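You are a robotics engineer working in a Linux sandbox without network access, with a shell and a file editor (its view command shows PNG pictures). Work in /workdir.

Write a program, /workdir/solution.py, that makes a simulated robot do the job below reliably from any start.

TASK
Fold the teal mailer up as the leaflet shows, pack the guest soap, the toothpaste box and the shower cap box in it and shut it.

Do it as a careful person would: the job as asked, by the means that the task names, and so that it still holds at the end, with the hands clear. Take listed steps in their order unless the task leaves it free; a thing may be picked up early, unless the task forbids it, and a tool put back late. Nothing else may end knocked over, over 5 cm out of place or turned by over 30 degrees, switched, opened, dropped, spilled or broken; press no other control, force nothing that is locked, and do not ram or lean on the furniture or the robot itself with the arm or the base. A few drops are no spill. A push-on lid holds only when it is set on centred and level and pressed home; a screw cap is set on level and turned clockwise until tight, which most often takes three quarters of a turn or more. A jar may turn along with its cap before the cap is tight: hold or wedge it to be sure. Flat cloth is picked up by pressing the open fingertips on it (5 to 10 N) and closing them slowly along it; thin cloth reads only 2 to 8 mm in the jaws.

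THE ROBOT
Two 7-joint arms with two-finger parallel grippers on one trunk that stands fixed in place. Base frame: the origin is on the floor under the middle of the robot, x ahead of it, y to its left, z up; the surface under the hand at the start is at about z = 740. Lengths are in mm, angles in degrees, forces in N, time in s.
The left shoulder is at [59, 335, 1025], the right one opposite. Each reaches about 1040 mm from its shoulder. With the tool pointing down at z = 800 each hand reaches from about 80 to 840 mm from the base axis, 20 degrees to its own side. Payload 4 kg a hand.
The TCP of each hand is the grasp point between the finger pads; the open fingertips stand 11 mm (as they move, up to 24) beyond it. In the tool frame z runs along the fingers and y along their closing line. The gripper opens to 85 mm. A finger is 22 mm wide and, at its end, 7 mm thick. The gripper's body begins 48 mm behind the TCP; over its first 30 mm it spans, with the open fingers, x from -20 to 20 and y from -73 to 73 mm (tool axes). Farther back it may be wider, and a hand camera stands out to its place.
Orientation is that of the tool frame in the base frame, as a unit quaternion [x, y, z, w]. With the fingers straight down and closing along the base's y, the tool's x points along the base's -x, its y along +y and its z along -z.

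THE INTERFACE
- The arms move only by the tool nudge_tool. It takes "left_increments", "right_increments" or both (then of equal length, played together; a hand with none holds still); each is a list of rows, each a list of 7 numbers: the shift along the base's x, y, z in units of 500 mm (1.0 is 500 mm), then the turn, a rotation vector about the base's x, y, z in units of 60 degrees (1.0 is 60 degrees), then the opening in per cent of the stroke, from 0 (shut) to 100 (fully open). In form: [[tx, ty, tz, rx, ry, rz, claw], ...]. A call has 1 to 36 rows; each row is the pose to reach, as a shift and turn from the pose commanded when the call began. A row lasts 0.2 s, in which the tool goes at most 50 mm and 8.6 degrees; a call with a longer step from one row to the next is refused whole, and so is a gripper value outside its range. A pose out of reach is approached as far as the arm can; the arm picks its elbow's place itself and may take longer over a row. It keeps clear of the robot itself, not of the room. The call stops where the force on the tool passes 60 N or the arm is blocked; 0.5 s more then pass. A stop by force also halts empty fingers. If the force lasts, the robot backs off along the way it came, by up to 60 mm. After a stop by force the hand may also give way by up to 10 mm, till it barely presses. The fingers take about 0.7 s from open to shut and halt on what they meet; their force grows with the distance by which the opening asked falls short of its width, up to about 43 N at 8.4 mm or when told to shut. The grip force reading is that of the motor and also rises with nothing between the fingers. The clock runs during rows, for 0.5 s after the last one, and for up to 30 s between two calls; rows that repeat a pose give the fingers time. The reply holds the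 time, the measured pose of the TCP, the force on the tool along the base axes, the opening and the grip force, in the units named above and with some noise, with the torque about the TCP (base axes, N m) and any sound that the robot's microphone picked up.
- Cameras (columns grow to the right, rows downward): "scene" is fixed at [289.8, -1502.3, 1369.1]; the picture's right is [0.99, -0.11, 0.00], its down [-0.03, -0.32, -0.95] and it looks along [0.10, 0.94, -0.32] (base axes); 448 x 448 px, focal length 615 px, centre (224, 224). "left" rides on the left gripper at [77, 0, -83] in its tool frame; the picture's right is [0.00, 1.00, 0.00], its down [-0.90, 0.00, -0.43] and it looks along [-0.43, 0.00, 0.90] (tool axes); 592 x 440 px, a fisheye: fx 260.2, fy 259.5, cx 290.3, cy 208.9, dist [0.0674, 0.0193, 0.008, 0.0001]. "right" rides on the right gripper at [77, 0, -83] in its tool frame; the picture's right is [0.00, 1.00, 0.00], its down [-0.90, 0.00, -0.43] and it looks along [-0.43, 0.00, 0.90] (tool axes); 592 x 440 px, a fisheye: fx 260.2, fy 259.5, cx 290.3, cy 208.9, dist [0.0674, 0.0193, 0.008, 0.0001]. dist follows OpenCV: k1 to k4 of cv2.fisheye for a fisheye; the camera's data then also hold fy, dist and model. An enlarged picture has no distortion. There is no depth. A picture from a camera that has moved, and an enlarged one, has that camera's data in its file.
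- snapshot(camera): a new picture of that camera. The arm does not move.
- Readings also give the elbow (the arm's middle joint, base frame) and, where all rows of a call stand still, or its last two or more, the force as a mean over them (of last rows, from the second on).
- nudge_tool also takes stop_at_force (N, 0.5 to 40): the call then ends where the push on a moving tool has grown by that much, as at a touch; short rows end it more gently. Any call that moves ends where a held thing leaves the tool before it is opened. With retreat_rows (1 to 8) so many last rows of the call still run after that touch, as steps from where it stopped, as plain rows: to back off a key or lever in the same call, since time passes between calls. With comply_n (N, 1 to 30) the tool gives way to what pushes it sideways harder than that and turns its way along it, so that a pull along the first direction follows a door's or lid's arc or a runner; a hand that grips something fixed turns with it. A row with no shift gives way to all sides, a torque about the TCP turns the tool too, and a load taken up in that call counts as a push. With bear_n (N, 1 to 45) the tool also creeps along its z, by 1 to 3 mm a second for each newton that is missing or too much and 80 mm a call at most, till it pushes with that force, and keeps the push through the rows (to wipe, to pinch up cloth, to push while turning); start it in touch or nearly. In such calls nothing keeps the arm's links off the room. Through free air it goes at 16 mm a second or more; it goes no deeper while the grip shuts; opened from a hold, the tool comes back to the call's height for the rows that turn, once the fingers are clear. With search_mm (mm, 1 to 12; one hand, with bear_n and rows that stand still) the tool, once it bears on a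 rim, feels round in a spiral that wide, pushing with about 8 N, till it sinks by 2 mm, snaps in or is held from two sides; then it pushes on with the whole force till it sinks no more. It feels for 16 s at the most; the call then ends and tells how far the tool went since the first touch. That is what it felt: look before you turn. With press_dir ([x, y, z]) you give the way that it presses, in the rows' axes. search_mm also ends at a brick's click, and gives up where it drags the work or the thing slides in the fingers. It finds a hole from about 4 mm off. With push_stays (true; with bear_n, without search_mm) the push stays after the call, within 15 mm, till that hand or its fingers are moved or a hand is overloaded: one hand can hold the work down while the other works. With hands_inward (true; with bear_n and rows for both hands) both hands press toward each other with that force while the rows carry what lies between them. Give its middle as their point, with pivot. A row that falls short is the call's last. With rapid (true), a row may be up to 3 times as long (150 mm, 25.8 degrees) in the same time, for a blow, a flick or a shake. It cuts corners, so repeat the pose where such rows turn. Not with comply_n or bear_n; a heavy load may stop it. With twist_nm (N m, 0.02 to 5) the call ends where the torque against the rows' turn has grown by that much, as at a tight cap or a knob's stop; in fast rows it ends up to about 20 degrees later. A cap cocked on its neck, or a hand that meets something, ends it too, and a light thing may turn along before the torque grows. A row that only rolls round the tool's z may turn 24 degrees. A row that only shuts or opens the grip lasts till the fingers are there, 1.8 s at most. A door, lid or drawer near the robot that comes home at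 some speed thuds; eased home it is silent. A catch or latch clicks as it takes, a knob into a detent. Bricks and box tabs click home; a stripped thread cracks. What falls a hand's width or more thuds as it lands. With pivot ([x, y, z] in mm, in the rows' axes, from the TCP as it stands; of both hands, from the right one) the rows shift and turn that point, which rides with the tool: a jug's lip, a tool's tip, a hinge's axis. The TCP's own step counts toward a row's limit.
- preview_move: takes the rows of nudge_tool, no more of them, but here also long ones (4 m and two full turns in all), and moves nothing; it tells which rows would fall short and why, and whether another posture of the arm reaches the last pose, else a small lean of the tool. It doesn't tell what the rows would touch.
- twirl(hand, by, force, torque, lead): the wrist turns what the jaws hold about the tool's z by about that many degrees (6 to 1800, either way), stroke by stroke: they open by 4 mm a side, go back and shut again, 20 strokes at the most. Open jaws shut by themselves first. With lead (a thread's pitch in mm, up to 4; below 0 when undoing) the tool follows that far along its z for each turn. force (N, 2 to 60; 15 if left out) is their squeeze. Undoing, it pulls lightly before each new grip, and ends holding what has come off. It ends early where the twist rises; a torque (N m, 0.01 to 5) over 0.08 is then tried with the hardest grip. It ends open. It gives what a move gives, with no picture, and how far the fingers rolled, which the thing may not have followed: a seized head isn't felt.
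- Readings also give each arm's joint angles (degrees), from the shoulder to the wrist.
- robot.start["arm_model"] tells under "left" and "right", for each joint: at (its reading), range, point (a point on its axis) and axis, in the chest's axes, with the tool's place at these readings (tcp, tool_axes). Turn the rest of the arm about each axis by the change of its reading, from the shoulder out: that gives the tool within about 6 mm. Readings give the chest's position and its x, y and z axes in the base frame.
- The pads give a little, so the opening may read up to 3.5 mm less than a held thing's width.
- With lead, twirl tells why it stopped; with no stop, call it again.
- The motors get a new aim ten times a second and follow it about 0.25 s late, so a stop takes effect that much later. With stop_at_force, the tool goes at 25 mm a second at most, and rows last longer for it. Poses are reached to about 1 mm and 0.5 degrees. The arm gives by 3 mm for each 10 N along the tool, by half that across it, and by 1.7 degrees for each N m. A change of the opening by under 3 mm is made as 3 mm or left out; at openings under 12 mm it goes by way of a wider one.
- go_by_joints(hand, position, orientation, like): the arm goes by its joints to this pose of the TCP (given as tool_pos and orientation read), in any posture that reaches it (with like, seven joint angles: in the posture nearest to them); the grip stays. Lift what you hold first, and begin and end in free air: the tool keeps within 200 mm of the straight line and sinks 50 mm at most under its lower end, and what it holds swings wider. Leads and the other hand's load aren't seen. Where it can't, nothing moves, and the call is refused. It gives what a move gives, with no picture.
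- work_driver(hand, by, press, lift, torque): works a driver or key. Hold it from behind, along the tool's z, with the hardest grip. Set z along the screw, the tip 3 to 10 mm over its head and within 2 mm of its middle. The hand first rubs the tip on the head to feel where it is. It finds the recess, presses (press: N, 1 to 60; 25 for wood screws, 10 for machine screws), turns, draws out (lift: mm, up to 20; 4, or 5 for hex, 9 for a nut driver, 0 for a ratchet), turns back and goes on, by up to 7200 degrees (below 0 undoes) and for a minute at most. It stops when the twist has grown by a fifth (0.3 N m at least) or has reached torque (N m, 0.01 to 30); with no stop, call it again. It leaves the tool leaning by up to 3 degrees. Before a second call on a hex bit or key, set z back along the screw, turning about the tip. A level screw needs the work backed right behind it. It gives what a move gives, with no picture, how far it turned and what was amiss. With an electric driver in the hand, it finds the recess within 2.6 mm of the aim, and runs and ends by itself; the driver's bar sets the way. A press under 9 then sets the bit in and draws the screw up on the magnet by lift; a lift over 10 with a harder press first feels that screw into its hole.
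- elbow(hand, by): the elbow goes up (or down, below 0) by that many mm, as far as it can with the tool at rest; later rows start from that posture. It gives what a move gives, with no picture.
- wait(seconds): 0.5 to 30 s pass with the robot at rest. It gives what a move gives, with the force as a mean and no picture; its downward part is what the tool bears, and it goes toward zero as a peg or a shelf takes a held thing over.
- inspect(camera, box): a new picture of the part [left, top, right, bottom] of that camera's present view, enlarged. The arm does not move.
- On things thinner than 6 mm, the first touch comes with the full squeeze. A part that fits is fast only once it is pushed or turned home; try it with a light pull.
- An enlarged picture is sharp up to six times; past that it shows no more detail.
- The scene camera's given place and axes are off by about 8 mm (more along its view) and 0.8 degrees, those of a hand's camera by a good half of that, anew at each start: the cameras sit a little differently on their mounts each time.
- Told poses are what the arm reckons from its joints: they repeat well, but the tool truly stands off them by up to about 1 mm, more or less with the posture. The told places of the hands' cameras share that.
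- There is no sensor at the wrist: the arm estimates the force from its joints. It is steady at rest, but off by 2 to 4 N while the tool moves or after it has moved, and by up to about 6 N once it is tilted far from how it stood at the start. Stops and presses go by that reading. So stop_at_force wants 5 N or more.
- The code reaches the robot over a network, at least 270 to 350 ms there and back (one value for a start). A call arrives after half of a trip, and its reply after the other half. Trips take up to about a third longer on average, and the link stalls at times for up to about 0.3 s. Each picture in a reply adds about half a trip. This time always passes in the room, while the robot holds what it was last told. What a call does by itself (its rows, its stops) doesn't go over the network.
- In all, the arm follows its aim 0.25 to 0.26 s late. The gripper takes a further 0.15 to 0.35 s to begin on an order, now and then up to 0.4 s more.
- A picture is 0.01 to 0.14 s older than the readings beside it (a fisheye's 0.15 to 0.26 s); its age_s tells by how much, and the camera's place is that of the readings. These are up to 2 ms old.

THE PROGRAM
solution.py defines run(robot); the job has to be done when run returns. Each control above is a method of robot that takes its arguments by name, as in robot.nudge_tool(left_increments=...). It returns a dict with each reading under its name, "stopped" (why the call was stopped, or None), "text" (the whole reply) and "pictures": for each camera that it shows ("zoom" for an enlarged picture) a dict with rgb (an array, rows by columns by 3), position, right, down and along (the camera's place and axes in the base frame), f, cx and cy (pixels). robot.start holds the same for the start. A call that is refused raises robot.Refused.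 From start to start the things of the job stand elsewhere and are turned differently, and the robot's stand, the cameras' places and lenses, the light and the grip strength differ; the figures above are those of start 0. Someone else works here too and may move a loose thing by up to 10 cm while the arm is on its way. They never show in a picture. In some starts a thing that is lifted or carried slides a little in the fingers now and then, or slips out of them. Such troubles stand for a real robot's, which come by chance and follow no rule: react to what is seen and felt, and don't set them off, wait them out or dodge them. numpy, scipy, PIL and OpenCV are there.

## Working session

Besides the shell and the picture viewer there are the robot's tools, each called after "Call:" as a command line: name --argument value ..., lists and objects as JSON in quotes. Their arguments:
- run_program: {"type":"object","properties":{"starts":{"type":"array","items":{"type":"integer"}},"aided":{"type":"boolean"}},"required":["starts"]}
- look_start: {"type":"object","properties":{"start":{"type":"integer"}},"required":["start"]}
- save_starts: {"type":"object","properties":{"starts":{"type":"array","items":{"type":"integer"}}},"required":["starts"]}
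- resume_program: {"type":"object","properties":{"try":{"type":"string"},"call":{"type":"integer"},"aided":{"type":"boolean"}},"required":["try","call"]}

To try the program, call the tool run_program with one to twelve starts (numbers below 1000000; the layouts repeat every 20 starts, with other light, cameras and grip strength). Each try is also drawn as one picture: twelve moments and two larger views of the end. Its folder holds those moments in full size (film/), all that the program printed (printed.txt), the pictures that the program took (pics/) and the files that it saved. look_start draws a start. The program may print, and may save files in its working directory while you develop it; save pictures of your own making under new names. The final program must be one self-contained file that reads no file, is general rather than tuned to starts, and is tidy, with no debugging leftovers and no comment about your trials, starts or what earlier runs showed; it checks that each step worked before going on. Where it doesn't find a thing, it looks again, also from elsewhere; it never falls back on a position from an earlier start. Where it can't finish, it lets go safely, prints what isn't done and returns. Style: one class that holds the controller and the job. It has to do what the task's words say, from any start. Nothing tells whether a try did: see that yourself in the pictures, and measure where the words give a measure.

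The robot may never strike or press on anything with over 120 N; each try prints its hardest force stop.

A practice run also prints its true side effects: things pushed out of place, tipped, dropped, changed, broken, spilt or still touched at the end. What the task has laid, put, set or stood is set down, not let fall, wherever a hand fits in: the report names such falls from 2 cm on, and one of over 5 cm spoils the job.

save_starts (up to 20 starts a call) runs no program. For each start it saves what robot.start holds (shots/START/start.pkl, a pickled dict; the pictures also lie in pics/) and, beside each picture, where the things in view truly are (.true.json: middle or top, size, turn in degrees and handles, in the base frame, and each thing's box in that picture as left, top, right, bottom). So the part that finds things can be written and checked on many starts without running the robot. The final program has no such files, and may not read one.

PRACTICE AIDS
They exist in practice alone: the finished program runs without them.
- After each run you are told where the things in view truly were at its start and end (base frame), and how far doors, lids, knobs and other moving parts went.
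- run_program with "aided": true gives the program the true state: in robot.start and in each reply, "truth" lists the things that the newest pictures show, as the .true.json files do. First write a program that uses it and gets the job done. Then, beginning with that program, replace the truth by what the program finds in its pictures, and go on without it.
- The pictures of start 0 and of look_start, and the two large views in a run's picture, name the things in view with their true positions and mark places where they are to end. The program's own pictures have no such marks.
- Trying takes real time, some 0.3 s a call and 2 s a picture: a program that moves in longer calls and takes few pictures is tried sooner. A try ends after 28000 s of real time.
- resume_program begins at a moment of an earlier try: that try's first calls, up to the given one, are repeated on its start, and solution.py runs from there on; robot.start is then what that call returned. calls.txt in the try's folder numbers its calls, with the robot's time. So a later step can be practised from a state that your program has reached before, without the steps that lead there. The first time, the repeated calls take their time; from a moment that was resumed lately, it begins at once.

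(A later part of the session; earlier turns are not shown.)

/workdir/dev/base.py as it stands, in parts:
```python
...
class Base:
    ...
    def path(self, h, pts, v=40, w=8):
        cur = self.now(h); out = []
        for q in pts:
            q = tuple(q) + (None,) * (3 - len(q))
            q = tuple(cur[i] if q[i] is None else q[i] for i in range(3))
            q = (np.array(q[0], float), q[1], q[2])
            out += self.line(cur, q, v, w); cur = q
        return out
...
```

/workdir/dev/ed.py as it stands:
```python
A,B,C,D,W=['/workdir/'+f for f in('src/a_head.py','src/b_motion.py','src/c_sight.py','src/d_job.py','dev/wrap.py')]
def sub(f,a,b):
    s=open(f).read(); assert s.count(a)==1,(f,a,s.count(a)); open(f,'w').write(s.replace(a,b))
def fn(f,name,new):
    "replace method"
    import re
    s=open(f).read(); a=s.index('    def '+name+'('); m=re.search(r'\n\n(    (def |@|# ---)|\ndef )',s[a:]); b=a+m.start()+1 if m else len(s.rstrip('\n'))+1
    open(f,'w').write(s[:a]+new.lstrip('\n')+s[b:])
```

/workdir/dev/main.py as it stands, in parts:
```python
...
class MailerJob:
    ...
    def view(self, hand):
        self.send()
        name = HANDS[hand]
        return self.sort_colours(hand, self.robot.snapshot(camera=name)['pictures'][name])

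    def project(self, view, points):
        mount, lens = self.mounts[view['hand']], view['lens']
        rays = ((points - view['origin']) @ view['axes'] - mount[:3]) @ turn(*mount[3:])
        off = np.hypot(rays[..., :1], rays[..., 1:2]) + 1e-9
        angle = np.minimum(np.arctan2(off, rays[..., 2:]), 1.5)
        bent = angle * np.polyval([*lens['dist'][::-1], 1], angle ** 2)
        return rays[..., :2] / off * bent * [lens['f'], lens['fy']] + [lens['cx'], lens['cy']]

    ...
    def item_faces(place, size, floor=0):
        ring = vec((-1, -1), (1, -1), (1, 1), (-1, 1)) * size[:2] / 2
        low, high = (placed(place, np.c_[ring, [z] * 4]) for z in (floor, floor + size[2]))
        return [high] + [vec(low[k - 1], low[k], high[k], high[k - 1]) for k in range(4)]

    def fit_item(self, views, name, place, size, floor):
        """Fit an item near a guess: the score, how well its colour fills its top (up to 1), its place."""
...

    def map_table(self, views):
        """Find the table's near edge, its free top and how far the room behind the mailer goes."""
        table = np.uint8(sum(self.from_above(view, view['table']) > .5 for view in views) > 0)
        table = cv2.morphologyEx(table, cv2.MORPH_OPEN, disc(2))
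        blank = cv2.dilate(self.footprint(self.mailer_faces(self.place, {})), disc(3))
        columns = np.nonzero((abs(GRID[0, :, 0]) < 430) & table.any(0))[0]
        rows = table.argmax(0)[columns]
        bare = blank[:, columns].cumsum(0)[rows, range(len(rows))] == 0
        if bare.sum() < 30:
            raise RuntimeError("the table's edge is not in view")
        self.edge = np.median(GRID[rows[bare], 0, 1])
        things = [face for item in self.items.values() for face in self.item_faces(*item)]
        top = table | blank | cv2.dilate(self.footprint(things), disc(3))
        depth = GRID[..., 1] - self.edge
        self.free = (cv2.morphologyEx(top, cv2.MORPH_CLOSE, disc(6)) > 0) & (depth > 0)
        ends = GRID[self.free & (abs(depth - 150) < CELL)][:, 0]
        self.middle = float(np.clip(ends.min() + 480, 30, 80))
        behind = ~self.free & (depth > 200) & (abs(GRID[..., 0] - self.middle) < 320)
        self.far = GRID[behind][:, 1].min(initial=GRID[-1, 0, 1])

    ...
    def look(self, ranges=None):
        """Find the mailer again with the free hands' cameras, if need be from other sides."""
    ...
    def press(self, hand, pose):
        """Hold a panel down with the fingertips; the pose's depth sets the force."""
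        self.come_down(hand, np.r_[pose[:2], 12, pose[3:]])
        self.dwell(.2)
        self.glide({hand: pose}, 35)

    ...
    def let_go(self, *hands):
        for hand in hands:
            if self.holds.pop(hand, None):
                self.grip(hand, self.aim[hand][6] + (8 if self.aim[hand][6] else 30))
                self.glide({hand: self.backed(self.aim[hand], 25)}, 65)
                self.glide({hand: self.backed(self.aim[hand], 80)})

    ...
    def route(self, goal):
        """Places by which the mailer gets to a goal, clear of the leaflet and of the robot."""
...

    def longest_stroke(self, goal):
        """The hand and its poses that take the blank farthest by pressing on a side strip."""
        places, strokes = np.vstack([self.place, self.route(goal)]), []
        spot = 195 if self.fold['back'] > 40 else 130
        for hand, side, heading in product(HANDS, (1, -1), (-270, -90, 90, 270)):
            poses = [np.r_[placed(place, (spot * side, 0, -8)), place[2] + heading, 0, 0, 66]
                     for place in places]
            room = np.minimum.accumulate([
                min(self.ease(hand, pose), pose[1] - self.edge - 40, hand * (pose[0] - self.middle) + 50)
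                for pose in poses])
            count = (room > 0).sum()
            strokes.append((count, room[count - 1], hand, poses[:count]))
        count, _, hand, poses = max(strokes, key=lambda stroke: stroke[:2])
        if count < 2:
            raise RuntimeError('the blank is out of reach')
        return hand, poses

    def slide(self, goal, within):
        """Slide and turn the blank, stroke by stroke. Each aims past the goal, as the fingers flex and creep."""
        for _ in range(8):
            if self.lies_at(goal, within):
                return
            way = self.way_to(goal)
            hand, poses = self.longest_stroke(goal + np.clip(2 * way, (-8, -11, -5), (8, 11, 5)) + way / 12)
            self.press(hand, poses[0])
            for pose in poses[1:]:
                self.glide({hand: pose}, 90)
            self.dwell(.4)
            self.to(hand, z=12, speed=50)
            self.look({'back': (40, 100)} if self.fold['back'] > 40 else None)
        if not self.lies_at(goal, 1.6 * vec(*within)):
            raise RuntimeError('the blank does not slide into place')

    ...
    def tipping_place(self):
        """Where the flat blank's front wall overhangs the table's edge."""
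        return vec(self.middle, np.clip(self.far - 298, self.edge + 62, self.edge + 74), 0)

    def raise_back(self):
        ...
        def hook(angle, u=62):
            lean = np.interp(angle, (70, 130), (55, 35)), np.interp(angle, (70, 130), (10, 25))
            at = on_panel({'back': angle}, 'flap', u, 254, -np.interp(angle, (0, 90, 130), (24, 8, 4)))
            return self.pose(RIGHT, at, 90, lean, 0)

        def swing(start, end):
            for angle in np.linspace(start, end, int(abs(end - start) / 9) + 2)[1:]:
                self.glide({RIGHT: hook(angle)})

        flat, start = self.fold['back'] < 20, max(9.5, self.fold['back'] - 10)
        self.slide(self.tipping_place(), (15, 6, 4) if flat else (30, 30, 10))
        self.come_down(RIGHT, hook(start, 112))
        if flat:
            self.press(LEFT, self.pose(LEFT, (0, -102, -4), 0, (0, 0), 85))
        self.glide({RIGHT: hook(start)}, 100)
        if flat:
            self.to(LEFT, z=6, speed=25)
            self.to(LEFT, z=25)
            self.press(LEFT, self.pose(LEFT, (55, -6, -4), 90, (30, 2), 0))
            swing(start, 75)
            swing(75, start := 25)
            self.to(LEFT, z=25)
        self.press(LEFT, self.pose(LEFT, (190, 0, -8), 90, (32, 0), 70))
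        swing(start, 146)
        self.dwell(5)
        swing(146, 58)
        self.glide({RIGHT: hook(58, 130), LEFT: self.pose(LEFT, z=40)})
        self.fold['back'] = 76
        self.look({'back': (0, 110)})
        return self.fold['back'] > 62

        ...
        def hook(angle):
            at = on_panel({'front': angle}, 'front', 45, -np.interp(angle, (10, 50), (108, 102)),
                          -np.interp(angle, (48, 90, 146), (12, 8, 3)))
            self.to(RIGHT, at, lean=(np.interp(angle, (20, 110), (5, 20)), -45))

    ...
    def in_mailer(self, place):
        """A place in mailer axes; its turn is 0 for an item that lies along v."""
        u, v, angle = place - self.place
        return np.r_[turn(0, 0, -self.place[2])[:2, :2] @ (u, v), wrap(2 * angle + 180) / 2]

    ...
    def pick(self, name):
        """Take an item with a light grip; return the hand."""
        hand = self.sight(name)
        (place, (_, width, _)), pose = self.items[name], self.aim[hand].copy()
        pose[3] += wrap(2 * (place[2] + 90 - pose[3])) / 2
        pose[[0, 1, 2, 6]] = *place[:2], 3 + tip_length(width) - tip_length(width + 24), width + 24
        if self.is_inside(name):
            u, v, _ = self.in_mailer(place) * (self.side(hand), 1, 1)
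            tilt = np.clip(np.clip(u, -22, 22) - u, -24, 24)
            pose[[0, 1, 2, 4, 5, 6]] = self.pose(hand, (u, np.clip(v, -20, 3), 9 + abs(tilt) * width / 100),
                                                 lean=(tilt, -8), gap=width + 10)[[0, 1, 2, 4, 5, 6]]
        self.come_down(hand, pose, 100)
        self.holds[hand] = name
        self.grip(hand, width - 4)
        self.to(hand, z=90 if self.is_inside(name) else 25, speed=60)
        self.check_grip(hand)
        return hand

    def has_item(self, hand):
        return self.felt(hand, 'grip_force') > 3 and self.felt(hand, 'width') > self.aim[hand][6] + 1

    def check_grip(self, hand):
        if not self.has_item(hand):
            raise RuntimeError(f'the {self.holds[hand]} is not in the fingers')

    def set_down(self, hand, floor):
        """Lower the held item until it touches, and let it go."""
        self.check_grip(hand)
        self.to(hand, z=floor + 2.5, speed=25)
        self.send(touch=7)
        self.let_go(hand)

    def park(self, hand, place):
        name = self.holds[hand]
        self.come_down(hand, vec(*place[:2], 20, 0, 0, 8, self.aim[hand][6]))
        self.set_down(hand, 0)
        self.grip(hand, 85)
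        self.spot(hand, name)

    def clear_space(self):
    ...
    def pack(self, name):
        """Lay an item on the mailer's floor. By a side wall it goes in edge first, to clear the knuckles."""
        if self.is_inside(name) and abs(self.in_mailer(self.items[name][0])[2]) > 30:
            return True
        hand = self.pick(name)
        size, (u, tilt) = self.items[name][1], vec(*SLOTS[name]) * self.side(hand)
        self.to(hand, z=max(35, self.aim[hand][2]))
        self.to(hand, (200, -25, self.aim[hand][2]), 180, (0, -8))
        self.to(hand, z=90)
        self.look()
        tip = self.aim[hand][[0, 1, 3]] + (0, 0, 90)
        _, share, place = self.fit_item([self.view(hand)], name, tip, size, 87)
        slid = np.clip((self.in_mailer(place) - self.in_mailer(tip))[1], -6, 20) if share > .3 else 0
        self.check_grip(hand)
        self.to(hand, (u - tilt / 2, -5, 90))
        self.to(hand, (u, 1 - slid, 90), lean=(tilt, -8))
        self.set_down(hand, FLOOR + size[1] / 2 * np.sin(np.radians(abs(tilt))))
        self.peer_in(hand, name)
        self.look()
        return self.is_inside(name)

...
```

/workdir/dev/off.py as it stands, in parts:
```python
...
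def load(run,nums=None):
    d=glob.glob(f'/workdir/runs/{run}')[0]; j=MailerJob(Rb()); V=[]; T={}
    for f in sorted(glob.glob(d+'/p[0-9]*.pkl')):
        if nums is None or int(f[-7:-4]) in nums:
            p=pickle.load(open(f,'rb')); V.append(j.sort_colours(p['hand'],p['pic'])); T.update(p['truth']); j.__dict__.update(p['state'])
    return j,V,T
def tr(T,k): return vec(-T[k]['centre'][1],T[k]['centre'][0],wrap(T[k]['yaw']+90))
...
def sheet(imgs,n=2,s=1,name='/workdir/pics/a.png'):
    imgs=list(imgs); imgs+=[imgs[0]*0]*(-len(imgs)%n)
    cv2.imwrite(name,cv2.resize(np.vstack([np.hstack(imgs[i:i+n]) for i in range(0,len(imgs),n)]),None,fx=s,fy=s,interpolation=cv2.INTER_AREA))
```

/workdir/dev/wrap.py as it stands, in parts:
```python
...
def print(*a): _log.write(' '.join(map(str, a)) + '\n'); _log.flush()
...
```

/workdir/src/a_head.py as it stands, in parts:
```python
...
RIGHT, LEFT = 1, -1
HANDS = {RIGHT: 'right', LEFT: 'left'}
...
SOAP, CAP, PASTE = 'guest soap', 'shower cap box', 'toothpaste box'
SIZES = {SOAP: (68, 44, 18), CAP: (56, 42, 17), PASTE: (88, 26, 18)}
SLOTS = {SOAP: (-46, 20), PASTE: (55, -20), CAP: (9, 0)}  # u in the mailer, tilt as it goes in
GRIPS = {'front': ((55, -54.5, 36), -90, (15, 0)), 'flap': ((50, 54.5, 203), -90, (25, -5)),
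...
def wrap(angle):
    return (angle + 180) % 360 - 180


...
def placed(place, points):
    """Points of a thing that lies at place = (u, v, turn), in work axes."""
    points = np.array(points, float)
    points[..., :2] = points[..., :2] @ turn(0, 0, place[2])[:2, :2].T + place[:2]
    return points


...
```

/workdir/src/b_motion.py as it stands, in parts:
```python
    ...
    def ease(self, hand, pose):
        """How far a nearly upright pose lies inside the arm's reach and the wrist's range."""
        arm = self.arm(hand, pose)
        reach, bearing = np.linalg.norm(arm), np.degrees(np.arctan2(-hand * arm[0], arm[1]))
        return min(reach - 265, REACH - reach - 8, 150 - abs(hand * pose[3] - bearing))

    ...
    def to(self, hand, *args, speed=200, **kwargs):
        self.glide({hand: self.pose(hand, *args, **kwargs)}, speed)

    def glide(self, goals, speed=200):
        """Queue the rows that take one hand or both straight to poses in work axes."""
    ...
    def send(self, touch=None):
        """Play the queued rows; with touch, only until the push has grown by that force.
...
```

```bash
cd /workdir && dev/lg 6 8 16 90; dev/lg 9 2 2 40; dev/lg 13 2 2 30; dev/lg 16 2 3 40
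```

```text
== runs/034_start6 23:53
STEP 8 lock the first side wall #120 t=379 real=444
 gripped #121 R(51,49,208) F(0,0,3) w3 g39 L(49,-56,33) F(-2,0,2) w3 g39 back=87/63 lid=5/0
 look #123 (26,465,181) err(2.8,-0.7,0.3) lid=6/0 fe-=88/93 be-=98/93
 rolled #125 R(47,51,208) F(1,0,2) w3 g39 L(86,0,17) F(-1,1,3) w32 g2 lid=6/0 o+=90/41 t+=97/0 i+=59/0
 pinched #126 R(47,51,208) F(0,0,4) w3 g39 L(95,0,17) F(0,1,-1) w9 g44 lid=6/0 o+=90/41 t+=72/0 i+=109/0
 !127 heard: click, click
 pressed #127 R(47,51,208) F(0,1,2) w3 g38 L(93,-10,66) F(-6,4,26) w0 g34 front=87/82 lid=5/0 o+=90/41 t+=94/0 i+=86/0
 look #131 (26,467,181) mis0.013 err(2.3,-0.2,0.1) lid=5/0
STEP 9 lock the other side wall #131 t=421 real=517
 gripped #132 L(94,-10,41) F(-1,1,1) w10 g44 lid=5/0 fe-=87/93
 look #133 (26,465,181) mis0.019 err(0.2,-1.7,0.5) lid=5/0 fe-=87/93
 rolled #135 R(85,1,17) F(0,1,1) w32 g0 L(94,-11,41) F(-2,0,4) w10 g44 o-=90/41 t-=98/0 i-=58/0
 pinched #136 R(95,0,18) F(0,2,0) w9 g44 L(94,-12,41) F(0,-1,2) w10 g44 o-=90/41 t-=69/0 i-=111/0
 !137 heard: click, click
 ?137 right force (-9,-2,33)
 pressed #137 R(94,-9,67) F(-9,-2,33) w0 g34 L(95,-12,41) F(-1,0,4) w10 g44 o-=90/41 t-=92/0 i-=88/0
 ?139 left force (-7,4,29)
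 pressed #139 R(151,-30,131) F(0,1,1) w0 g34 L(93,-10,66) F(-7,4,29) w0 g34 lid=5/0
 look #142 (27,468,182) mis0.038 err(1.4,1.4,0.7) lid=5/0
STEP 10 pack the guest soap #142 t=460 real=576
 item #144 soap (-445,443,103) err(0.6,1.1,0.5) z0/0
 item #146 soap (-445,443,103) err(0.9,0.9,0.8) z0/0
 picked #147 L(473,13,26) F(-1,-1,-2) w44 g18 lid=5/0
 look #149 (26,467,182) mis0.045 err(0.1,0.1,1.1) lid=5/0
 set #152 L(-46,-1,14) F(0,1,3) w44 g17 lid=5/0
 item #154 soap (73,468,94) err(1.0,-3.0,1.5) z3/3
 look #157 (27,469,182) mis0.041 err(1.5,1.9,0.5) lid=5/0
STEP 11 pack the toothpaste box #157 t=491 real=602
 item #159 toothpaste (408,560,90) err(-0.5,0.0,0.0) z0/0
 item #161 toothpaste (408,561,90) err(0.0,1.0,0.0) z0/0
 picked #162 R(383,-81,26) F(1,0,-1) w26 g12 lid=5/0
 look #164 (28,468,181) mis0.038 err(2.3,1.0,0.2) lid=5/0
 !167 stopped in row 8 (right hand): the force on the tool changed by as much as was asked; the commanded pose now lies on the row's line, as far along as t
 set #167 R(-55,-11,64) F(-1,1,0) w26 g12 lid=5/0
 item #169 toothpaste (-25,471,93) err(0.0,-3.0,1.0) z3/3
 look #172 (28,469,181) mis0.041 err(1.6,1.5,0.5) lid=4/0
STEP 12 pack the shower cap box #172 t=518 real=624
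 item #174 cap (-341,396,169) err(2.0,-0.5,-0.3) z-1/0
 item #176 cap (-341,396,170) err(1.9,-0.1,1.2) z-1/0
 picked #177 L(370,64,25) F(-1,0,-1) w41 g11 lid=4/0
 look #179 (26,469,182) mis0.045 err(0.3,0.8,1.2) lid=4/0
 !182 stopped in row 17 (left hand): the force on the tool changed by as much as was asked; the commanded pose now lies on the row's line, as far along as t
 set #182 L(8,1,16) F(0,-1,0) w41 g11 lid=4/0
 item #184 cap (18,466,90) err(2.0,-3.0,-2.0) z2/3
 look #187 (28,469,182) mis0.047 err(1.5,1.3,0.5) lid=4/0
STEP 13 fold the tuck flap #187 t=549 real=649
 gripped #188 L(67,55,130) F(-2,0,3) w3 g39
 look #189 (26,467,182) err(-0.3,-1.8,0.3)
 flap #191 R(10,20,144) F(1,0,1) w0 g35 L(66,53,129) F(-2,0,5) w3 g39 tilt2 flap=132/0
 look #193 (25,466,183) err(-1.5,-4.7,0.7) tilt1 flap=77/74
STEP 14 fold the first lid wing #193 t=571 real=685
 wing #195 R(52,50,113) F(2,1,-1) w11 g1 L(65,51,130) F(-2,2,3) w3 g39 tilt2 flap=77/74 w-=169/0
 look #197 (24,468,183) err(-0.9,-4.2,0.6) tilt2 flap=77/74 w-=99/97
STEP 15 fold the other lid wing #197 t=592 real=727
 gripped #199 R(96,-30,43) F(-2,1,4) w10 g44 flap=77/74 w-=99/97
 look #200 (27,472,183) err(1.7,1.7,0.2) flap=77/74 w-=99/97
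 wing #202 R(93,-25,43) F(0,0,4) w10 g44 L(53,51,112) F(-1,2,0) w11 g0 flap=77/74 w+=169/0 w-=99/97
 look #204 (27,468,182) err(3.0,-2.8,-0.3) flap=77/74 w-=99/97
STEP 16 shut the lid #204 t=625 real=775
 !205 right hand out of reach, approached as far as the arm can: row 11 (row 11: joint 6 at its end (1 is at the shoulder); short by 15.0 mm and 0.0 degrees
 ?205 right elbow (397,-228,1255) q (18,57,-7,29,-3,118,-21)
 look #208 (26,470,182) err(2.3,-1.3,0.5) flap=77/79 w+=100/97 w-=99/97
 clamp #209 R(0,35,143) F(2,0,1) w43 g2 flap=113/79 w+=100/97 w-=99/97
 swung #210 R(0,-25,84) F(0,0,3) w43 g3 lid=62/1 flap=114/79 w+=100/97 w-=99/97
 opened #211 R(0,-30,80) F(0,2,4) w59 g0 lid=61/1 flap=110/79 w+=100/97 w-=99/97
 home #212 R(0,-42,63) F(-1,0,10) w59 g2 lid=91/1 flap=88/79 w+=100/97 w-=99/97
 look #215 (26,477,183) err(1.7,-0.9,-0.2) w+=100/97 w-=99/97
The mailer is packed and shut.
END #215 t=656 real=808 23:52:41
== runs/034_start9 23:53
STEP 2 raise the back wall #34 t=63 real=46
 slid #36 R(129,-53,2) F(10,-3,22) w68 g8
 look #41 (22,336,-17) err(0.6,0.2,0.3)
 slid #43 R(150,-1,2) F(9,1,22) w68 g9
 look #48 (33,305,-5) err(0.2,-0.0,-0.1)
 slid #50 R(120,-2,1) F(7,-3,22) w68 g8
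 look #55 (24,290,1) err(0.1,0.0,0.6)
 ?57 right elbow (390,-581,1095) q (-36,81,-57,83,6,51,94)
 seesaw #57 R(112,255,12) F(2,0,3) w0 g33 L(0,-102,-2) F(-1,0,6) w85 g0 tilt9
 ?58 left elbow (323,251,1344) q (18,41,-15,140,51,-22,10)
 ?58 left force (0,4,31)
 ?58 right elbow (354,-573,1203) q (-38,66,-65,98,0,46,84)
 !59 left hand out of reach, approached as far as the arm can: row 7 (row 7: joint 4 at its end (1 is at the shoulder); short by 11.0 mm and 1.0 degrees)
 ?59 left elbow (385,588,1096) q (-37,81,-86,145,-81,-51,157)
 ?59 right elbow (395,-559,1138) q (-33,75,-60,88,3,47,88)
 !60 left hand out of reach, approached as far as the arm can: row 2 (row 2: joint 4 at its end (1 is at the shoulder); short by 15.0 mm and 1.0 degrees)
 ?60 left elbow (367,611,1086) q (-41,82,-86,145,-83,-51,162)
 ?60 right elbow (395,-559,1138) q (-33,75,-60,88,3,47,88)
 !61 left hand out of reach, approached as far as the arm can: row 1 (row 1: joint 4 at its end (1 is at the shoulder); short by 7.0 mm and 1.0 degrees)
 ?61 left elbow (357,622,1086) q (-43,82,-86,145,-83,-50,165)
 ?61 right elbow (395,-557,1141) q (-33,75,-60,88,3,47,88)
 !62 left hand out of reach, approached as far as the arm can: row 2 (row 2: joint 4 at its end (1 is at the shoulder); short by 11.0 mm and 1.0 degrees)
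 ?62 left elbow (344,636,1080) q (-46,83,-86,145,-85,-51,168)
 ?62 right elbow (394,-559,1138) q (-33,75,-60,88,3,46,88)
 !63 left hand out of reach, approached as far as the arm can: row 1 (row 1: joint 4 at its end (1 is at the shoulder); short by 10.0 mm and 1.0 degrees)
 ?63 left elbow (339,643,1060) q (-47,86,-86,145,-84,-53,169)
 ?63 right elbow (394,-559,1139) q (-33,75,-60,88,4,46,88)
 !64 left hand out of reach, approached as far as the arm can: row 1 (row 1: joint 4 at its end (1 is at the shoulder); short by 7.0 mm and 1.0 degrees)
 ?64 left elbow (337,646,1054) q (-47,87,-86,145,-84,-54,170)
 ?64 right elbow (395,-557,1140) q (-33,75,-60,88,3,47,88)
Trouble while trying to raise the back wall: a pose is out of reach
 ?65 left elbow (252,503,1357) q (-39,39,-98,105,-145,-76,92)
 ?66 left elbow (235,431,1394) q (-27,30,-79,98,-150,-78,63)
 look #68 FAILED (19,294,4) mis0.106 err(0.7,-4.5,0.7) tilt24
 ?69 left elbow (306,471,1336) q (-27,43,-96,98,-137,-88,108)
 look #71 (19,294,4) mis0.061 err(0.7,-4.3,0.7) tilt24 fe+=0/11 o+=0/6 fe-=0/17 i-=-0/4
 ?72 left elbow (469,342,1123) q (0,77,-85,127,-98,-79,150)
 slid #72 L(112,0,2) F(0,10,24) w68 g10 front=0/49 back=23/-3 lid=0/5 o+=-0/6 fe-=0/17
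 ?73 left elbow (455,354,1168) q (-2,71,-93,125,-108,-82,153)
 ?74 left elbow (264,443,1375) q (-26,34,-88,100,-145,-80,90)
== runs/034_start13 23:53
STEP 2 raise the back wall #24 t=40 real=30
 slid #26 L(88,179,2) F(5,1,18) w69 g7
 look #30 FAILED (-4,433,-152) mis0.154 err(11.7,65.4,-110.0)
 look #33 FAILED (11,496,-151) mis0.188 err(27.2,127.5,-109.4) back=0/26 lid=0/-13 be+=0/27 w+=0/10 fe-=0/31 be-=0/-8 o-=-0/-7 t-=0/125 i-=0/-6 w-=0/-51
 look #37 FAILED (10,496,-152) mis0.208 err(26.1,128.4,-110.5) back=0/27 lid=0/-4 flap=0/-6 be+=0/26 w+=0/8 fe-=0/49 be-=0/-8 o-=-0/-12 t-=0/113 i-=0/9 w-=0/-48
Trouble while trying to raise the back wall: the mailer does not look as expected
 look #40 FAILED (-4,434,-152) mis0.155 err(11.9,66.0,-110.1)
 look #43 FAILED (15,499,-153) mis0.195 err(30.7,131.2,-111.3) back=0/29 lid=0/-17 flap=0/-6 be+=0/27 w+=0/10 fe-=0/15 be-=0/-15 o-=-0/-16 t-=0/123 w-=0/-47
 look #47 FAILED (11,496,-152) mis0.209 err(26.7,128.5,-110.4) back=0/27 lid=0/-5 flap=0/-9 be+=0/22 w+=0/8 fe-=0/52 be-=0/-10 o-=-0/-12 t-=0/116 i-=0/9 w-=0/-47
Trouble while trying to raise the back wall: the mailer does not look as expected
 look #50 FAILED (-4,433,-152) mis0.154 err(12.3,65.2,-110.0)
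 look #53 FAILED (14,499,-153) mis0.232 err(29.6,130.8,-111.0) back=0/29 lid=0/-40 flap=0/-6 be+=0/24 w+=0/10 fe-=0/15 be-=0/-12 o-=-0/-14 t-=0/123 w-=0/-16
 look #57 FAILED (0,493,-154) mis0.404 err(16.5,125.5,-112.2) back=0/25 lid=0/-69 be+=0/20 o-=-0/-15 t-=0/101 i-=0/15 w-=0/24
Trouble while trying to raise the back wall: the mailer does not look as expected
 look #60 FAILED (-5,433,-152) mis0.154 err(11.5,65.3,-110.0)
 look #63 FAILED (13,498,-153) mis0.228 err(29.1,130.5,-111.2) back=0/26 lid=0/-35 flap=0/-8 be+=0/22 w+=0/9 fe-=0/12 be-=0/-10 o-=-0/-12 t-=0/124 w-=0/-15
 look #67 FAILED (2,492,-153) mis0.378 err(18.5,124.4,-111.3) back=0/16 lid=0/-50 be+=0/21 fe-=0/13 o-=-0/-13 t-=0/97 i-=0/22 w-=0/16
Trouble while trying to raise the back wall: the mailer does not look as expected
Not done: raise the back wall, raise the front wall, fold the first ears in, fold the other ears in, raise the first side wall, raise the other side wall, lock the first 
END #68 t=127 real=124 23:41:17
== runs/034_start16 23:53
STEP 2 raise the back wall #33 t=64 real=46
 slid #35 L(196,-108,2) F(5,-3,15) w68 g6
 look #40 (29,460,3) err(-0.3,-0.8,0.1)
 slid #42 L(126,-7,2) F(-1,2,22) w59 g8
 look #47 (29,458,3) err(-1.2,0.3,0.8)
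 slid #49 L(126,-4,2) F(3,2,17) w68 g8
 look #54 (31,449,1) err(-0.8,-0.5,0.2)
 slid #56 L(130,-4,2) F(4,-4,17) w68 g9
 look #61 (29,445,1) err(-1.0,0.1,0.5)
 ?63 right elbow (467,-435,1049) q (-14,87,-36,30,-18,84,101)
 seesaw #63 R(112,255,13) F(-2,0,-1) w0 g29 L(0,-102,-2) F(-3,0,6) w86 g1 tilt13
 ?65 left elbow (351,567,1216) q (-38,64,-58,119,49,23,44)
 ?65 left force (-4,3,36)
 over #66 R(62,-109,116) F(0,0,2) w0 g29 L(191,1,8) F(-4,3,36) w73 g15 lid=13/0 be-=-4/0
 ?67 left elbow (315,575,1253) q (-42,58,-68,118,42,31,45)
 look #71 (28,444,3) err(-1.0,1.3,0.8)
STEP 3 raise the front wall #71 t=186 real=143
 ?73 right elbow (431,-155,1119) q (26,77,-17,23,18,80,-19)
 slid #73 R(-28,250,2) F(0,-4,14) w68 g6 back=70/80
 look #76 (-14,504,81) mis0.012 err(-0.9,0.3,0.8) back=70/68
 ?77 right elbow (436,-170,1125) q (24,76,-15,25,16,79,-36)
 slid #77 R(199,9,3) F(-2,-5,15) w67 g6 back=70/68
 look #81 (-9,506,84) mis0.011 err(-0.8,0.4,0.5) back=70/66
Trouble while trying to raise the front wall: the blank is out of reach
 look #83 (-9,506,84) mis0.011 err(-0.8,0.5,0.5) back=70/66
Trouble while trying to raise the front wall: the blank is out of reach
 look #85 (-9,506,84) mis0.011 err(-0.9,0.4,0.5) back=70/66
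Trouble while trying to raise the front wall: the blank is out of reach
 look #87 (-9,506,84) mis0.011 err(-0.8,0.5,0.5) back=70/66
Trouble while trying to raise the front wall: the blank is out of reach
Not done: raise the front wall, fold the first ears in, fold the other ears in, raise the first side wall, raise the other side wall, lock the first side wall, lock the o
END #87 t=217 real=179 23:42:12
```

View /workdir/runs/034_start6/film.png

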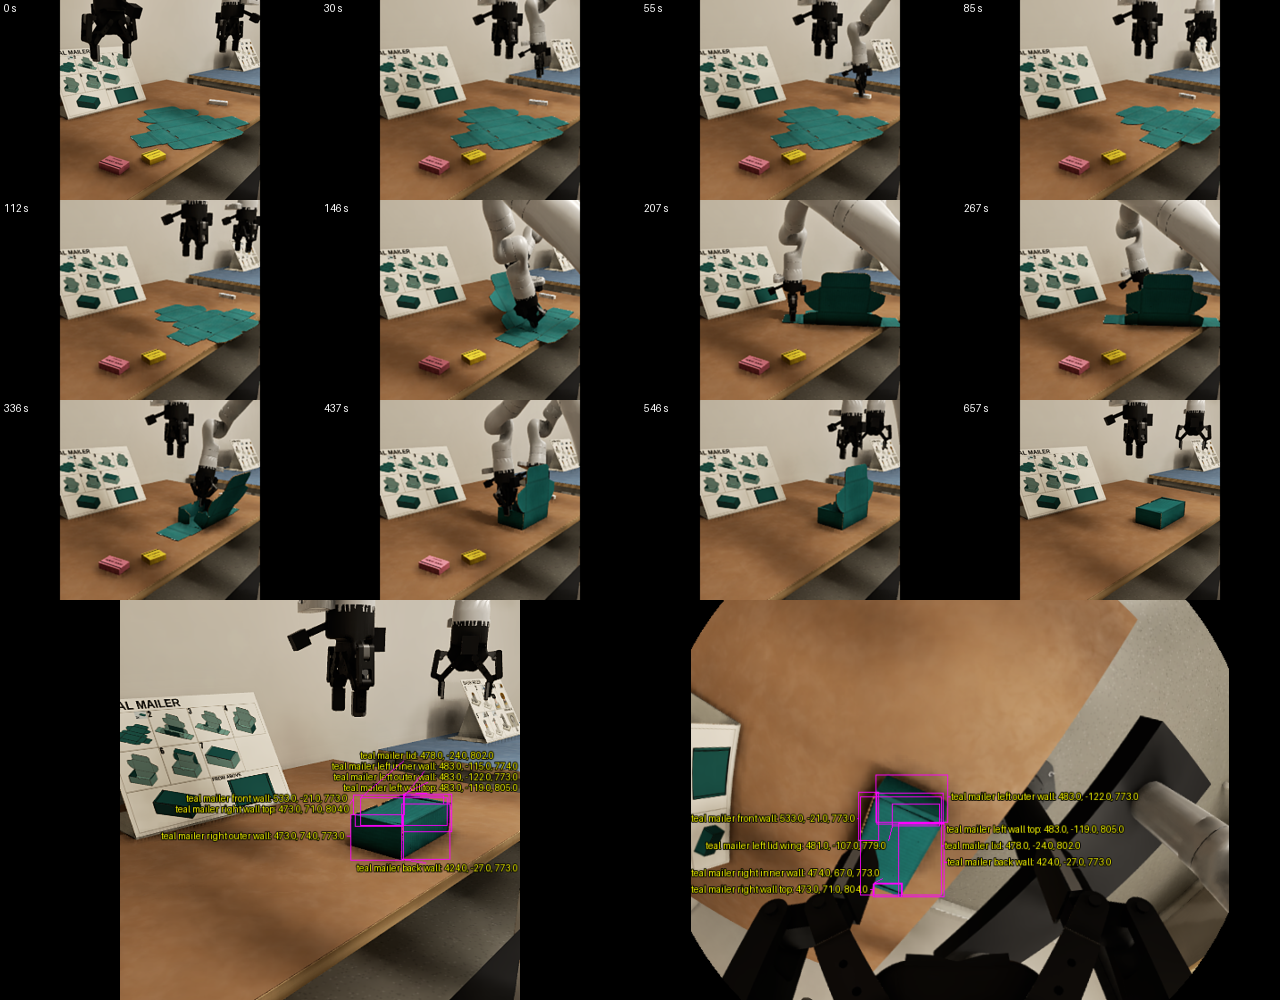

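```bash
cd /workdir; for s in 033_start6 033_start16 034_start6; do echo $s; awk '/^STEP/{k=$2} k==3' runs/$s/log.txt | grep -v 'left the tool' | cut -c1-150 | head -16; done; cat dev/off.py; nproc
```

```text
033_start6
STEP 3 raise the front wall #46 t=121 real=101
   slid #48 R(-38,198,3) F(-1,-6,15) w68 g5  err(2.9,-77.3,-97.6) back=56/80 be+=-8/0
  look #52  (21,468,101) mis0.001  err(1.0,-2.4,-0.0) back=57/61
   slid #53 L(126,49,2) F(0,-5,10) w67 g5  err(-1.0,-10.4,-23.0) back=62/61
  look #57  (19,474,125) mis0.000  err(1.1,-1.7,-0.0) back=62/64
   slid #58 L(129,-4,2) F(3,-4,13) w68 g5  err(-3.9,-2.7,-3.0) back=62/64
  look #62  (22,473,128) mis0.000  err(-0.2,-2.1,0.4) back=62/65
   ?65 left elbow (438,488,1121) q (-21,78,-88,81,35,98,78)
   tilt #65 R(45,-145,10) F(-1,2,-1) w0 g35 L(29,189,145) F(0,1,-1) w0 g35  err(3.8,0.9,0.4) tilt20 back=62/65
   hold #66 R(46,-110,10) F(-0,-1,-1) w0 g34 L(54,14,2) F(-5,5,26) w86 g4  err(0.8,-2.1,0.4) front=25/0 back=62/65
   over #68 R(44,-16,31) F(3,-8,11) w0 g35 L(54,14,2) F(-4,5,25) w86 g3  err(0.8,-2.1,0.4) front=147/0 back=62/65 fe+=-28/0 fe-=-28/0
  look #72  (21,472,128) mis0.003  err(0.5,-1.8,0.1) front=86/83 back=62/64 fe-=-12/0
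033_start16
STEP 3 raise the front wall #114 t=258 real=215
   slid #116 R(-48,178,3) F(1,-4,15) w67 g5  err(10.2,-62.2,-97.0) back=52/80 be+=-7/0
  look #120  (14,504,98) mis0.001  err(-1.3,0.2,0.3) back=58/59
   slid #121 L(114,49,2) F(1,-5,10) w68 g4  err(-8.3,-0.8,-24.7) back=62/59
  look #125  (18,504,123) mis0.000  err(-1.7,0.6,0.4) back=62/64
   slid #126 L(128,4,2) F(-3,0,15) w66 g6  err(-5.7,-0.4,-2.6) back=63/64
  look #130  (22,503,126) mis0.000  err(-1.5,-0.0,0.2) back=63/64
   slid #132 L(131,-2,2) F(0,-3,14) w67 g6  err(-2.5,-0.0,-0.8) back=63/64
  look #135  (22,500,128) mis0.000  err(-1.3,0.4,-0.1) back=63/64
   slid #136 L(133,-7,2) F(-1,-0,14) w68 g5  err(-2.3,-0.6,-0.1) back=63/64
  look #140  (22,499,128) mis0.000  err(-1.1,0.4,0.2) back=63/64
   ?142 right elbow (430,-508,1115) q (-25,78,-54,64,14,74,117)
   tilt #143 R(45,-145,10) F(-2,0,0) w0 g29 L(30,189,144) F(0,-2,0) w0 g25  err(1.9,2.4,0.2) tilt20 back=63/64
   ?144 right elbow (430,-504,1125) q (-24,77,-54,71,13,68,114)
   hold #144 R(45,-110,9) F(1,-1,-0) w0 g26 L(55,13,2) F(-6,2,23) w86 g1  err(-1.1,0.4,0.2) front=25/0 back=63/64
   ?145 right elbow (402,-542,1149) q (-31,74,-59,99,13,36,114)
034_start6
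STEP 3 raise the front wall #66 t=170 real=130
   slid #68 R(-29,265,2) F(-1,-6,16) w68 g7  err(36.6,-77.2,-76.1) back=70/81
  look #71  (-3,465,79) mis0.010  err(1.2,-3.0,-0.2) back=70/72
   slid #73 L(-121,137,2) F(2,-3,9) w68 g4  err(-11.8,-8.0,-46.2) back=69/72
  look #77  (9,469,126) mis0.007  err(1.1,-2.1,-0.4) back=69/72
   slid #79 L(193,8,2) F(4,-1,12) w68 g6  err(-5.9,-4.1,-3.4) back=69/72
  look #83  (16,468,129) mis0.003  err(1.6,-1.5,0.3) back=69/71
   tilt #86 R(46,-145,10) F(-1,1,-1) w0 g36 L(30,172,158) F(-0,2,-1) w0 g35  err(4.6,0.5,0.3) tilt20 back=67/71
   hold #87 R(46,-110,10) F(-1,-0,-1) w0 g34 L(55,14,2) F(-7,6,27) w86 g3  err(1.6,-0.5,0.3) front=24/0 back=67/71
   over #89 R(45,-17,30) F(3,-6,10) w0 g35 L(55,13,2) F(-7,6,26) w86 g3  err(1.6,-1.5,0.3) front=146/0 back=67/71
  look #93  (14,464,129) mis0.002  err(0.4,-4.4,-0.2) back=67/79
import sys,pickle,glob; sys.path.insert(0,'/workdir/dev')
from main import *
np.set_printoptions(precision=1,suppress=True,linewidth=200)
class Rb: start=pickle.load(open('/workdir/shots/0/start.pkl','rb'))
def load(run,nums=None):
    d=glob.glob(f'/workdir/runs/{run}')[0]; j=MailerJob(Rb()); V=[]; T={}
    for f in sorted(glob.glob(d+'/p[0-9]*.pkl')):
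        if nums is None or int(f[-7:-4]) in nums:
            p=pickle.load(open(f,'rb')); V.append(j.sort_colours(p['hand'],p['pic'])); T.update(p['truth']); j.__dict__.update(p['state'])
    return j,V,T
def tr(T,k): return vec(-T[k]['centre'][1],T[k]['centre'][0],wrap(T[k]['yaw']+90))
def over(j,v):
    im=np.ascontiguousarray(np.uint8(v['lens']['rgb'])[...,::-1])
    for f in j.mailer_faces(j.place,j.fold): cv2.polylines(im,[np.int32(j.project(v,f)*16)],True,(0,0,255),1,shift=4)
    return im
def sheet(imgs,n=2,s=1,name='/workdir/pics/a.png'):
    imgs=list(imgs); imgs+=[imgs[0]*0]*(-len(imgs)%n)
    cv2.imwrite(name,cv2.resize(np.vstack([np.hstack(imgs[i:i+n]) for i in range(0,len(imgs),n)]),None,fx=s,fy=s,interpolation=cv2.INTER_AREA))
2
```

```bash
cd /workdir && cat > /tmp/t.py <<'EOF'
import sys; sys.path.insert(0,'dev')
from off import *
ims=[]
for n,name in ((150,SOAP),(165,PASTE),(180,CAP)):
    j,V,T=load('034_start6',[n]); v=V[0]; hand=v['hand']
    tip=j.aim[hand][[0,1,3]]+(0,0,90); size=SIZES[name]
    _,share,place=j.fit_item(V,name,tip,size,87)
    print(name,tip,place,share,tr(T,name) if name in T else None,T[name]['centre'][2]-740,T[name].get('tilt'))
    im=np.ascontiguousarray(np.uint8(v['lens']['rgb'])[...,::-1])
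    for f in j.item_faces(place,size,87): cv2.polylines(im,[np.int32(j.project(v,f)*16)],True,(0,0,255),1,shift=4)
    for f in j.item_faces(tip,size,87)[:1]: cv2.polylines(im,[np.int32(j.project(v,f)*16)],True,(0,255,0),1,shift=4)
    ims.append(im[100:400,170:420]); ims.append(cv2.cvtColor(np.uint8(127+127*v['votes'][name]),cv2.COLOR_GRAY2BGR)[100:400,170:420])
sheet(ims,6)
EOF
python3 /tmp/t.py
```

```text
guest soap [-173.2  487.5   91.7] [-173.2  485.5   90.9] 0.9144790257104195 [-175.  488.  -89.] 97.0 0
toothpaste box [226.7 499.1  91.5] [228.7 487.6  93. ] 0.9146971357019877 [228. 499. -88.] 96.0 0
shower cap box [-173.   489.3   91.5] [-173.5  489.3   91.5] 0.8444171230580082 [-174.  491.   91.] 95.0 0
```

View /workdir/pics/a.png

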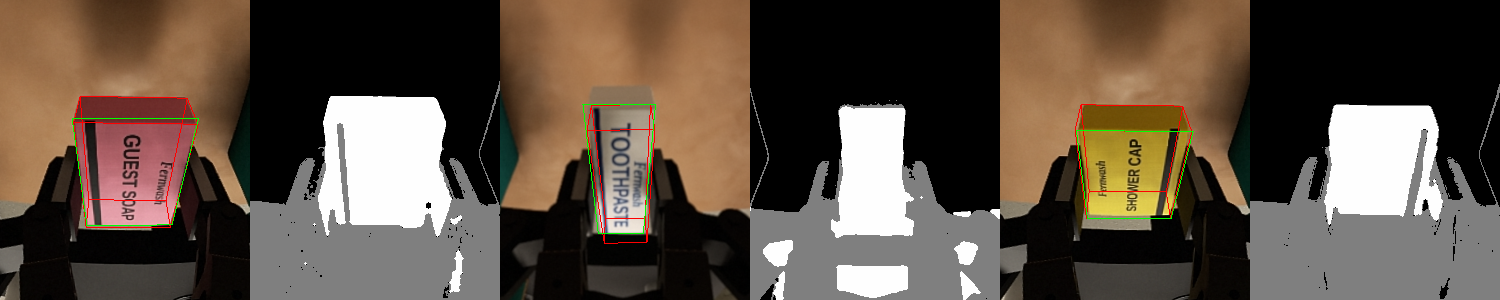

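```bash
cd /workdir && grep -c "def slid" src/*.py; cat > /tmp/e.py <<'EOF'
import sys; sys.path.insert(0,'dev')
from ed import *
sub(C,'''    def map_table(self, views):''','''    def slip(self, hand, size):
        """How far a held item has slid toward the camera, by where its bright top ends."""
        view, (u, v, z, heading) = self.view(hand), self.aim[hand][:4]
        top = np.meshgrid(np.arange(-20, 21) + size[0] / 2, np.linspace(-.4, .4, 15) * size[1], z + size[2] - 3)
        pixels = self.project(view, placed((u, v, heading + 90), np.dstack(top)))
        light = map_coordinates(np.float32(view['lens']['rgb'][..., 1]), pixels.T[::-1], order=1)
        light = np.percentile(light, 80, axis=1)
        return np.argmax(light[:-2] - light[2:]) - 19

    def map_table(self, views):''')
sub(D,'''        tip = self.aim[hand][[0, 1, 3]] + (0, 0, 90)
        _, share, place = self.fit_item([self.view(hand)], name, tip, size, 87)
        slid = np.clip((self.in_mailer(place) - self.in_mailer(tip))[1], -6, 20) if share > .3 else 0
        self.check_grip(hand)
        self.to(hand, (u - tilt / 2, -5, 90))
        self.to(hand, (u, 1 - slid, 90), lean=(tilt, -8))
''','''        self.check_grip(hand)
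        v = min(1 + self.slip(hand, size), 7)
        self.to(hand, (u - tilt / 2, -5, 90))
        self.to(hand, (u, v, 90), lean=(tilt, -8))
''')
fn(D,'set_down','''
    def set_down(self, hand, floor):
        """Lower the held item until it touches, and let it go."""
        for _ in range(3):
            self.check_grip(hand)
            self.to(hand, z=floor + 2.5, speed=25)
            self.send(touch=7)
            #> set
            if self.aim[hand][2] < floor + 7:
                break
        if self.aim[hand][2] > floor + 18:
            raise RuntimeError(f'the {self.holds[hand]} meets something on its way down')
        self.let_go(hand)
''')
sub(A,"SOAP: (-46, 20), PASTE: (55, -20)","SOAP: (-48, 20), PASTE: (57, -20)")
fn(D,'longest_stroke','''
    def longest_stroke(self, goal):
        """The hand and its poses that take the blank farthest by pressing on a side wall, and where to."""
        places, strokes = np.vstack([self.place, self.route(goal)]), []
        for hand, side, heading in product(HANDS, (1, -1), (-270, -90, 90, 270)):
            poses = [np.r_[placed(place, (130 * side, -11, -9)), place[2] + heading, 0, 0, 66]
                     for place in places]
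            room = np.minimum.accumulate([
                min(self.ease(hand, pose), pose[1] - self.edge - 40, hand * (pose[0] - self.middle) + 50)
                for pose in poses])
            count = (room > 0).sum()
            strokes.append((count, room[count - 1], hand, poses[:count]))
        count, _, hand, poses = max(strokes, key=lambda stroke: stroke[:2])
        if count < 2:
            raise RuntimeError('the blank is out of reach')
        return hand, poses, places[count - 1]
''')
sub(D,"(130 * side, -11, -9)","(130 * side, -self.fold['back'] / 7, -9)")
sub(D,'''            hand, poses = self.longest_stroke(goal + np.clip(2 * way, (-8, -11, -5), (8, 11, 5)) + way / 12)
''','''            beyond = np.clip(2 * way, (-8, -11, -5), (8, 11, 5)) + way / 12
            hand, poses, place = self.longest_stroke(goal + beyond)
''')
sub(D,'''            self.to(hand, z=12, speed=50)
            self.look({'back\'''','''            self.to(hand, z=12, speed=50)
            self.send()
            self.place = np.r_[place[:2], wrap(place[2])]
            self.look({'back\'''')
sub(D,'''            self.press(LEFT, self.pose(LEFT, (55, -6, -4), 90, (30, 2), 0))
            swing(start, 75)
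            swing(75, start := 25)
            self.to(LEFT, z=25)
        self.press(LEFT, self.pose(LEFT, (190, 0, -8), 90, (32, 0), 70))
''','''            self.press(LEFT, self.pose(LEFT, (0, -10, -10), -60, (0, 0), 66))
            ahead = min(420, self.far - 300) - self.place[1]
            if ahead > 15:
                self.place = self.place + (0, ahead, 0)
                self.glide({RIGHT: hook(start), LEFT: self.pose(LEFT, (0, -2, -10))}, 60)
                self.to(LEFT, (0, -8, -10))
            #> ahead
            swing(start, 75)
            #> first
            swing(75, start := 25)
            self.to(LEFT, z=25)
        self.press(LEFT, self.pose(LEFT, (190, 0, -8), -90, (15, 0), 70))
        #> hold
''')
sub(D,'''        self.slide(self.tipping_place(), (15, 6, 4) if flat else (30, 30, 10))
''','''        if flat:
            self.slide(self.tipping_place(), (15, 6, 4))
''')
EOF
python3 /tmp/e.py && dev/mk say=1 last=3 && cat > /tmp/t.py <<'EOF'
import sys; sys.path.insert(0,'dev')
from off import *
for n,name in ((150,SOAP),(165,PASTE),(180,CAP)):
    j,V,T=load('034_start6',[n]); j.view=lambda h:V[0]; print(j.slip(V[0]['hand'],SIZES[name]))
EOF
python3 /tmp/t.py; cat dev/geo.py | head -60; cat dev/up.py
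```

```text
src/a_head.py:0
src/b_motion.py:0
src/c_sight.py:0
src/d_job.py:1
-2
-2
1
import numpy as np, cv2
from scipy.spatial.transform import Rotation as Rot
from scipy.spatial import cKDTree, ConvexHull
A=lambda *v: np.array(v,float)
def sind(a): return np.sin(np.radians(a))
def cosd(a): return np.cos(np.radians(a))
def rot(*v): return Rot.from_rotvec(np.ravel(v),degrees=True).as_matrix()
def sym(p): return p+[(-u,v) for u,v in p[::-1]]
PAN={'base':(None,(0,0),sym([(98.3,-54.5),(98.3,54.5)])),
 'front':('base',(0,-54.5),sym([(95,-54.5),(95,-117)])),
 'back':('base',(0,54.5),sym([(95,54.5),(95,117.6)])),
 'lid':('back',(0,117.6),sym([(87,117.6),(87,223.4)])),
 'flap':('lid',(0,223.4),sym([(83,223.4),(83,261),(77,277),(61,283)]))}
for s,n in((1,'R'),(-1,'L')):
    for k,par,h,p in[('fe','front',95,[(95,-57),(145,-57),(145,-99),(120,-113),(95,-115.5)]),('be','back',95,[(95,57),(145,57),(145,99),(120,113),(95,115.5)]),
      ('out','base',98.3,[(98.3,-56),(161.3,-56),(161.3,56),(98.3,56)]),('top','out'+n,161.3,[(161.3,-53),(168,-53),(168,53),(161.3,53)]),
      ('in','top'+n,168,[(168,-52),(229.5,-49),(229.5,49),(168,52)]),
      ('wing','lid',87,[(87,120.5),(100,123),(112,129),(125,140),(135,153),(142,165),(142,199),(87,218.5)])]:
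        PAN[k+n]=(par,(s*h,0),[(s*u,v) for u,v in p])
def frames(ang):
    F={}
    for n,(par,h,p) in PAN.items():
        if par is None: F[n]=(np.eye(3),A(0,0,1.4)); continue
        h=A(*h,0); d=h/np.linalg.norm(h); r=rot(np.cross(d,[0,0,1])*ang.get(n,ang.get(n[:-1],0)))
        R,t=F[par]; F[n]=(R@r,t+R@(h-r@h))
    return F
def on(ang,n,u,v,z=0):
    R,t=frames(ang)[n]; return R@A(u,v,z)+t
def ext(w): return np.sqrt(57.5**2-(w/2-5.7)**2)-33
def ori(cam,lu,lv): return rot(-lv,lu,0)@rot(0,0,cam+90)@np.diag([1.,-1,-1])
def parts(w):
    """convex parts in tool axes, origin at tip centre, h up = -z"""
    g=w/2; e=ext(w)-24.2; out=[]
    def prism(yh,x): return np.array([(s*x,y,-h) for y,h in yh for s in(1,-1)])
    k=w/85; ey=55+7*np.sin(k*np.pi/2); eh=88+10*k
    for s in(1,-1):
        pad=np.array([(a*x,y,-h) for x,h in[(6.5,0),(9.7,1.3),(11,4.5),(11,37.5)] for a in(1,-1) for y in(g,g+5.6)])
        fol=prism([(g+5,6.5),(g+11,6.5),(g+13,12),(g+30,47),(g+30,55),(g+2,50)],7.5)
        cou=prism([(g+22,45),(g+31,48),(ey+7,eh-3),(ey+3,eh+7),(ey-7,eh)],7.5)
        spr=np.r_[prism([(g+1,40),(g+14,40)],14),prism([(g*.7+3,62),(g*.7+17,62),(7,108+e),(20,108+e)],19.5)]
        for n,p in(('pad',pad),('fol',fol),('cou',cou),('spr',spr)): out.append((n+'+-'[s<0],p*[1,s,1]))
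    def box(x0,x1,y,h0,h1): return np.array([(x,b*y,-(h+e)) for x in(x0,x1) for b in(1,-1) for h in(h0,h1)])
    def cyl(r,h0,h1): return np.array([(r*cosd(a),r*sind(a),-(h+e)) for a in range(0,360,30) for h in(h0,h1)])
    out+=[('palm',prism([(-20,75+e),(20,75+e),(42,112+e),(-42,112+e)],15)),('body',cyl(37.5,125,170)),('wrist',cyl(45,170,340)),
      ('rear',box(-56,-31,18,108,147)),('cam',box(63,99,16,110,143)),('kin',box(37,82,45,160,200))]
    return out
_c={}
def cloud(w):
    w=round(w)
    if w not in _c:
        P=[];N=[]
        for n,p in parts(w):
            st=1.5 if n[:3] in('pad','fol') else 4 if n!='wrist' else 8
            q=[]
            for a,b,c in p[ConvexHull(p).simplices]:
                m=int(max(np.linalg.norm(b-a),np.linalg.norm(c-a),np.linalg.norm(c-b))/st)+1
                i,j=np.mgrid[:m+1,:m+1]; k=i+j<=m
                q.append(a+np.outer(i[k]/m,b-a)+np.outer(j[k]/m,c-a))
            q=np.concatenate(q); q=q[np.unique((q/st*1.3).round(),axis=0,return_index=True)[1]]
            P.append(q); N+=[n]*len(q)
import sys; sys.path.insert(0,'/workdir/dev')
from arm import *
from geo import ori,rot,ext,A
B=rot(0,0,-90)
def up(tip,hd,lean,gap=0,F=(0,460)):
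    "elbow-up joint angles of the right arm, no limits; heading continued from 40"
    h='right'; q=np.array(AM[h]['at'],float); p0,R0,_,_=fk(h,q)
    for s in list(np.linspace(0,1,12))+[1]*12:
        Q=ori(180+(hd-180)*s,lean[0]*s,lean[1]*s); R=B@Q
        p=p0+(B@(A(*tip)+[F[0],F[1],0]-ext(gap)*Q[:,2])+[0,0,740]-p0)*s
        for k in range(3):
            p1,R1,P,Ax=fk(h,q); e=np.r_[(p-p1)/300,Rot.from_matrix(R@R1.T).as_rotvec()]
            J=np.r_[np.cross(Ax,p1-P).T/300,Ax.T]; Ji=J.T@np.linalg.inv(J@J.T+1e-4*np.eye(6))
            g=np.zeros(7); g[:3]=np.cross(Ax[:3],P[3]-P[:3])[:,2]/400*.5
            q=q+np.degrees(Ji@e+(np.eye(7)-Ji@J)@g)
    return q,P
if __name__=='__main__':
    np.set_printoptions(suppress=True,precision=0)
    for F in ((0,440),(50,440),(-50,440)):
      print(F)
      for tip,lean in [((133,92,22),(48,8)),((131,54,26),(48,0)),((120,34,28),(45,-10)),((86,24,30),(22,-18)),((130,-85,32),(5,0)),((226,-25,31),(52,0)),((226,-25,31),(50,-20)),((230,0,75),(45,-10)),((136,0,109),(33,-10)),((110,0,100),(28,-10)),((110,0,100),(28,-25)),((95,0,30),(0,-10))]:
        q,P=up(tip,150,lean,0,F); print(tip,lean,q,'max hd %.0f'%(150+168-q[6]),'elbow',P[3],'wrist',P[5])
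```

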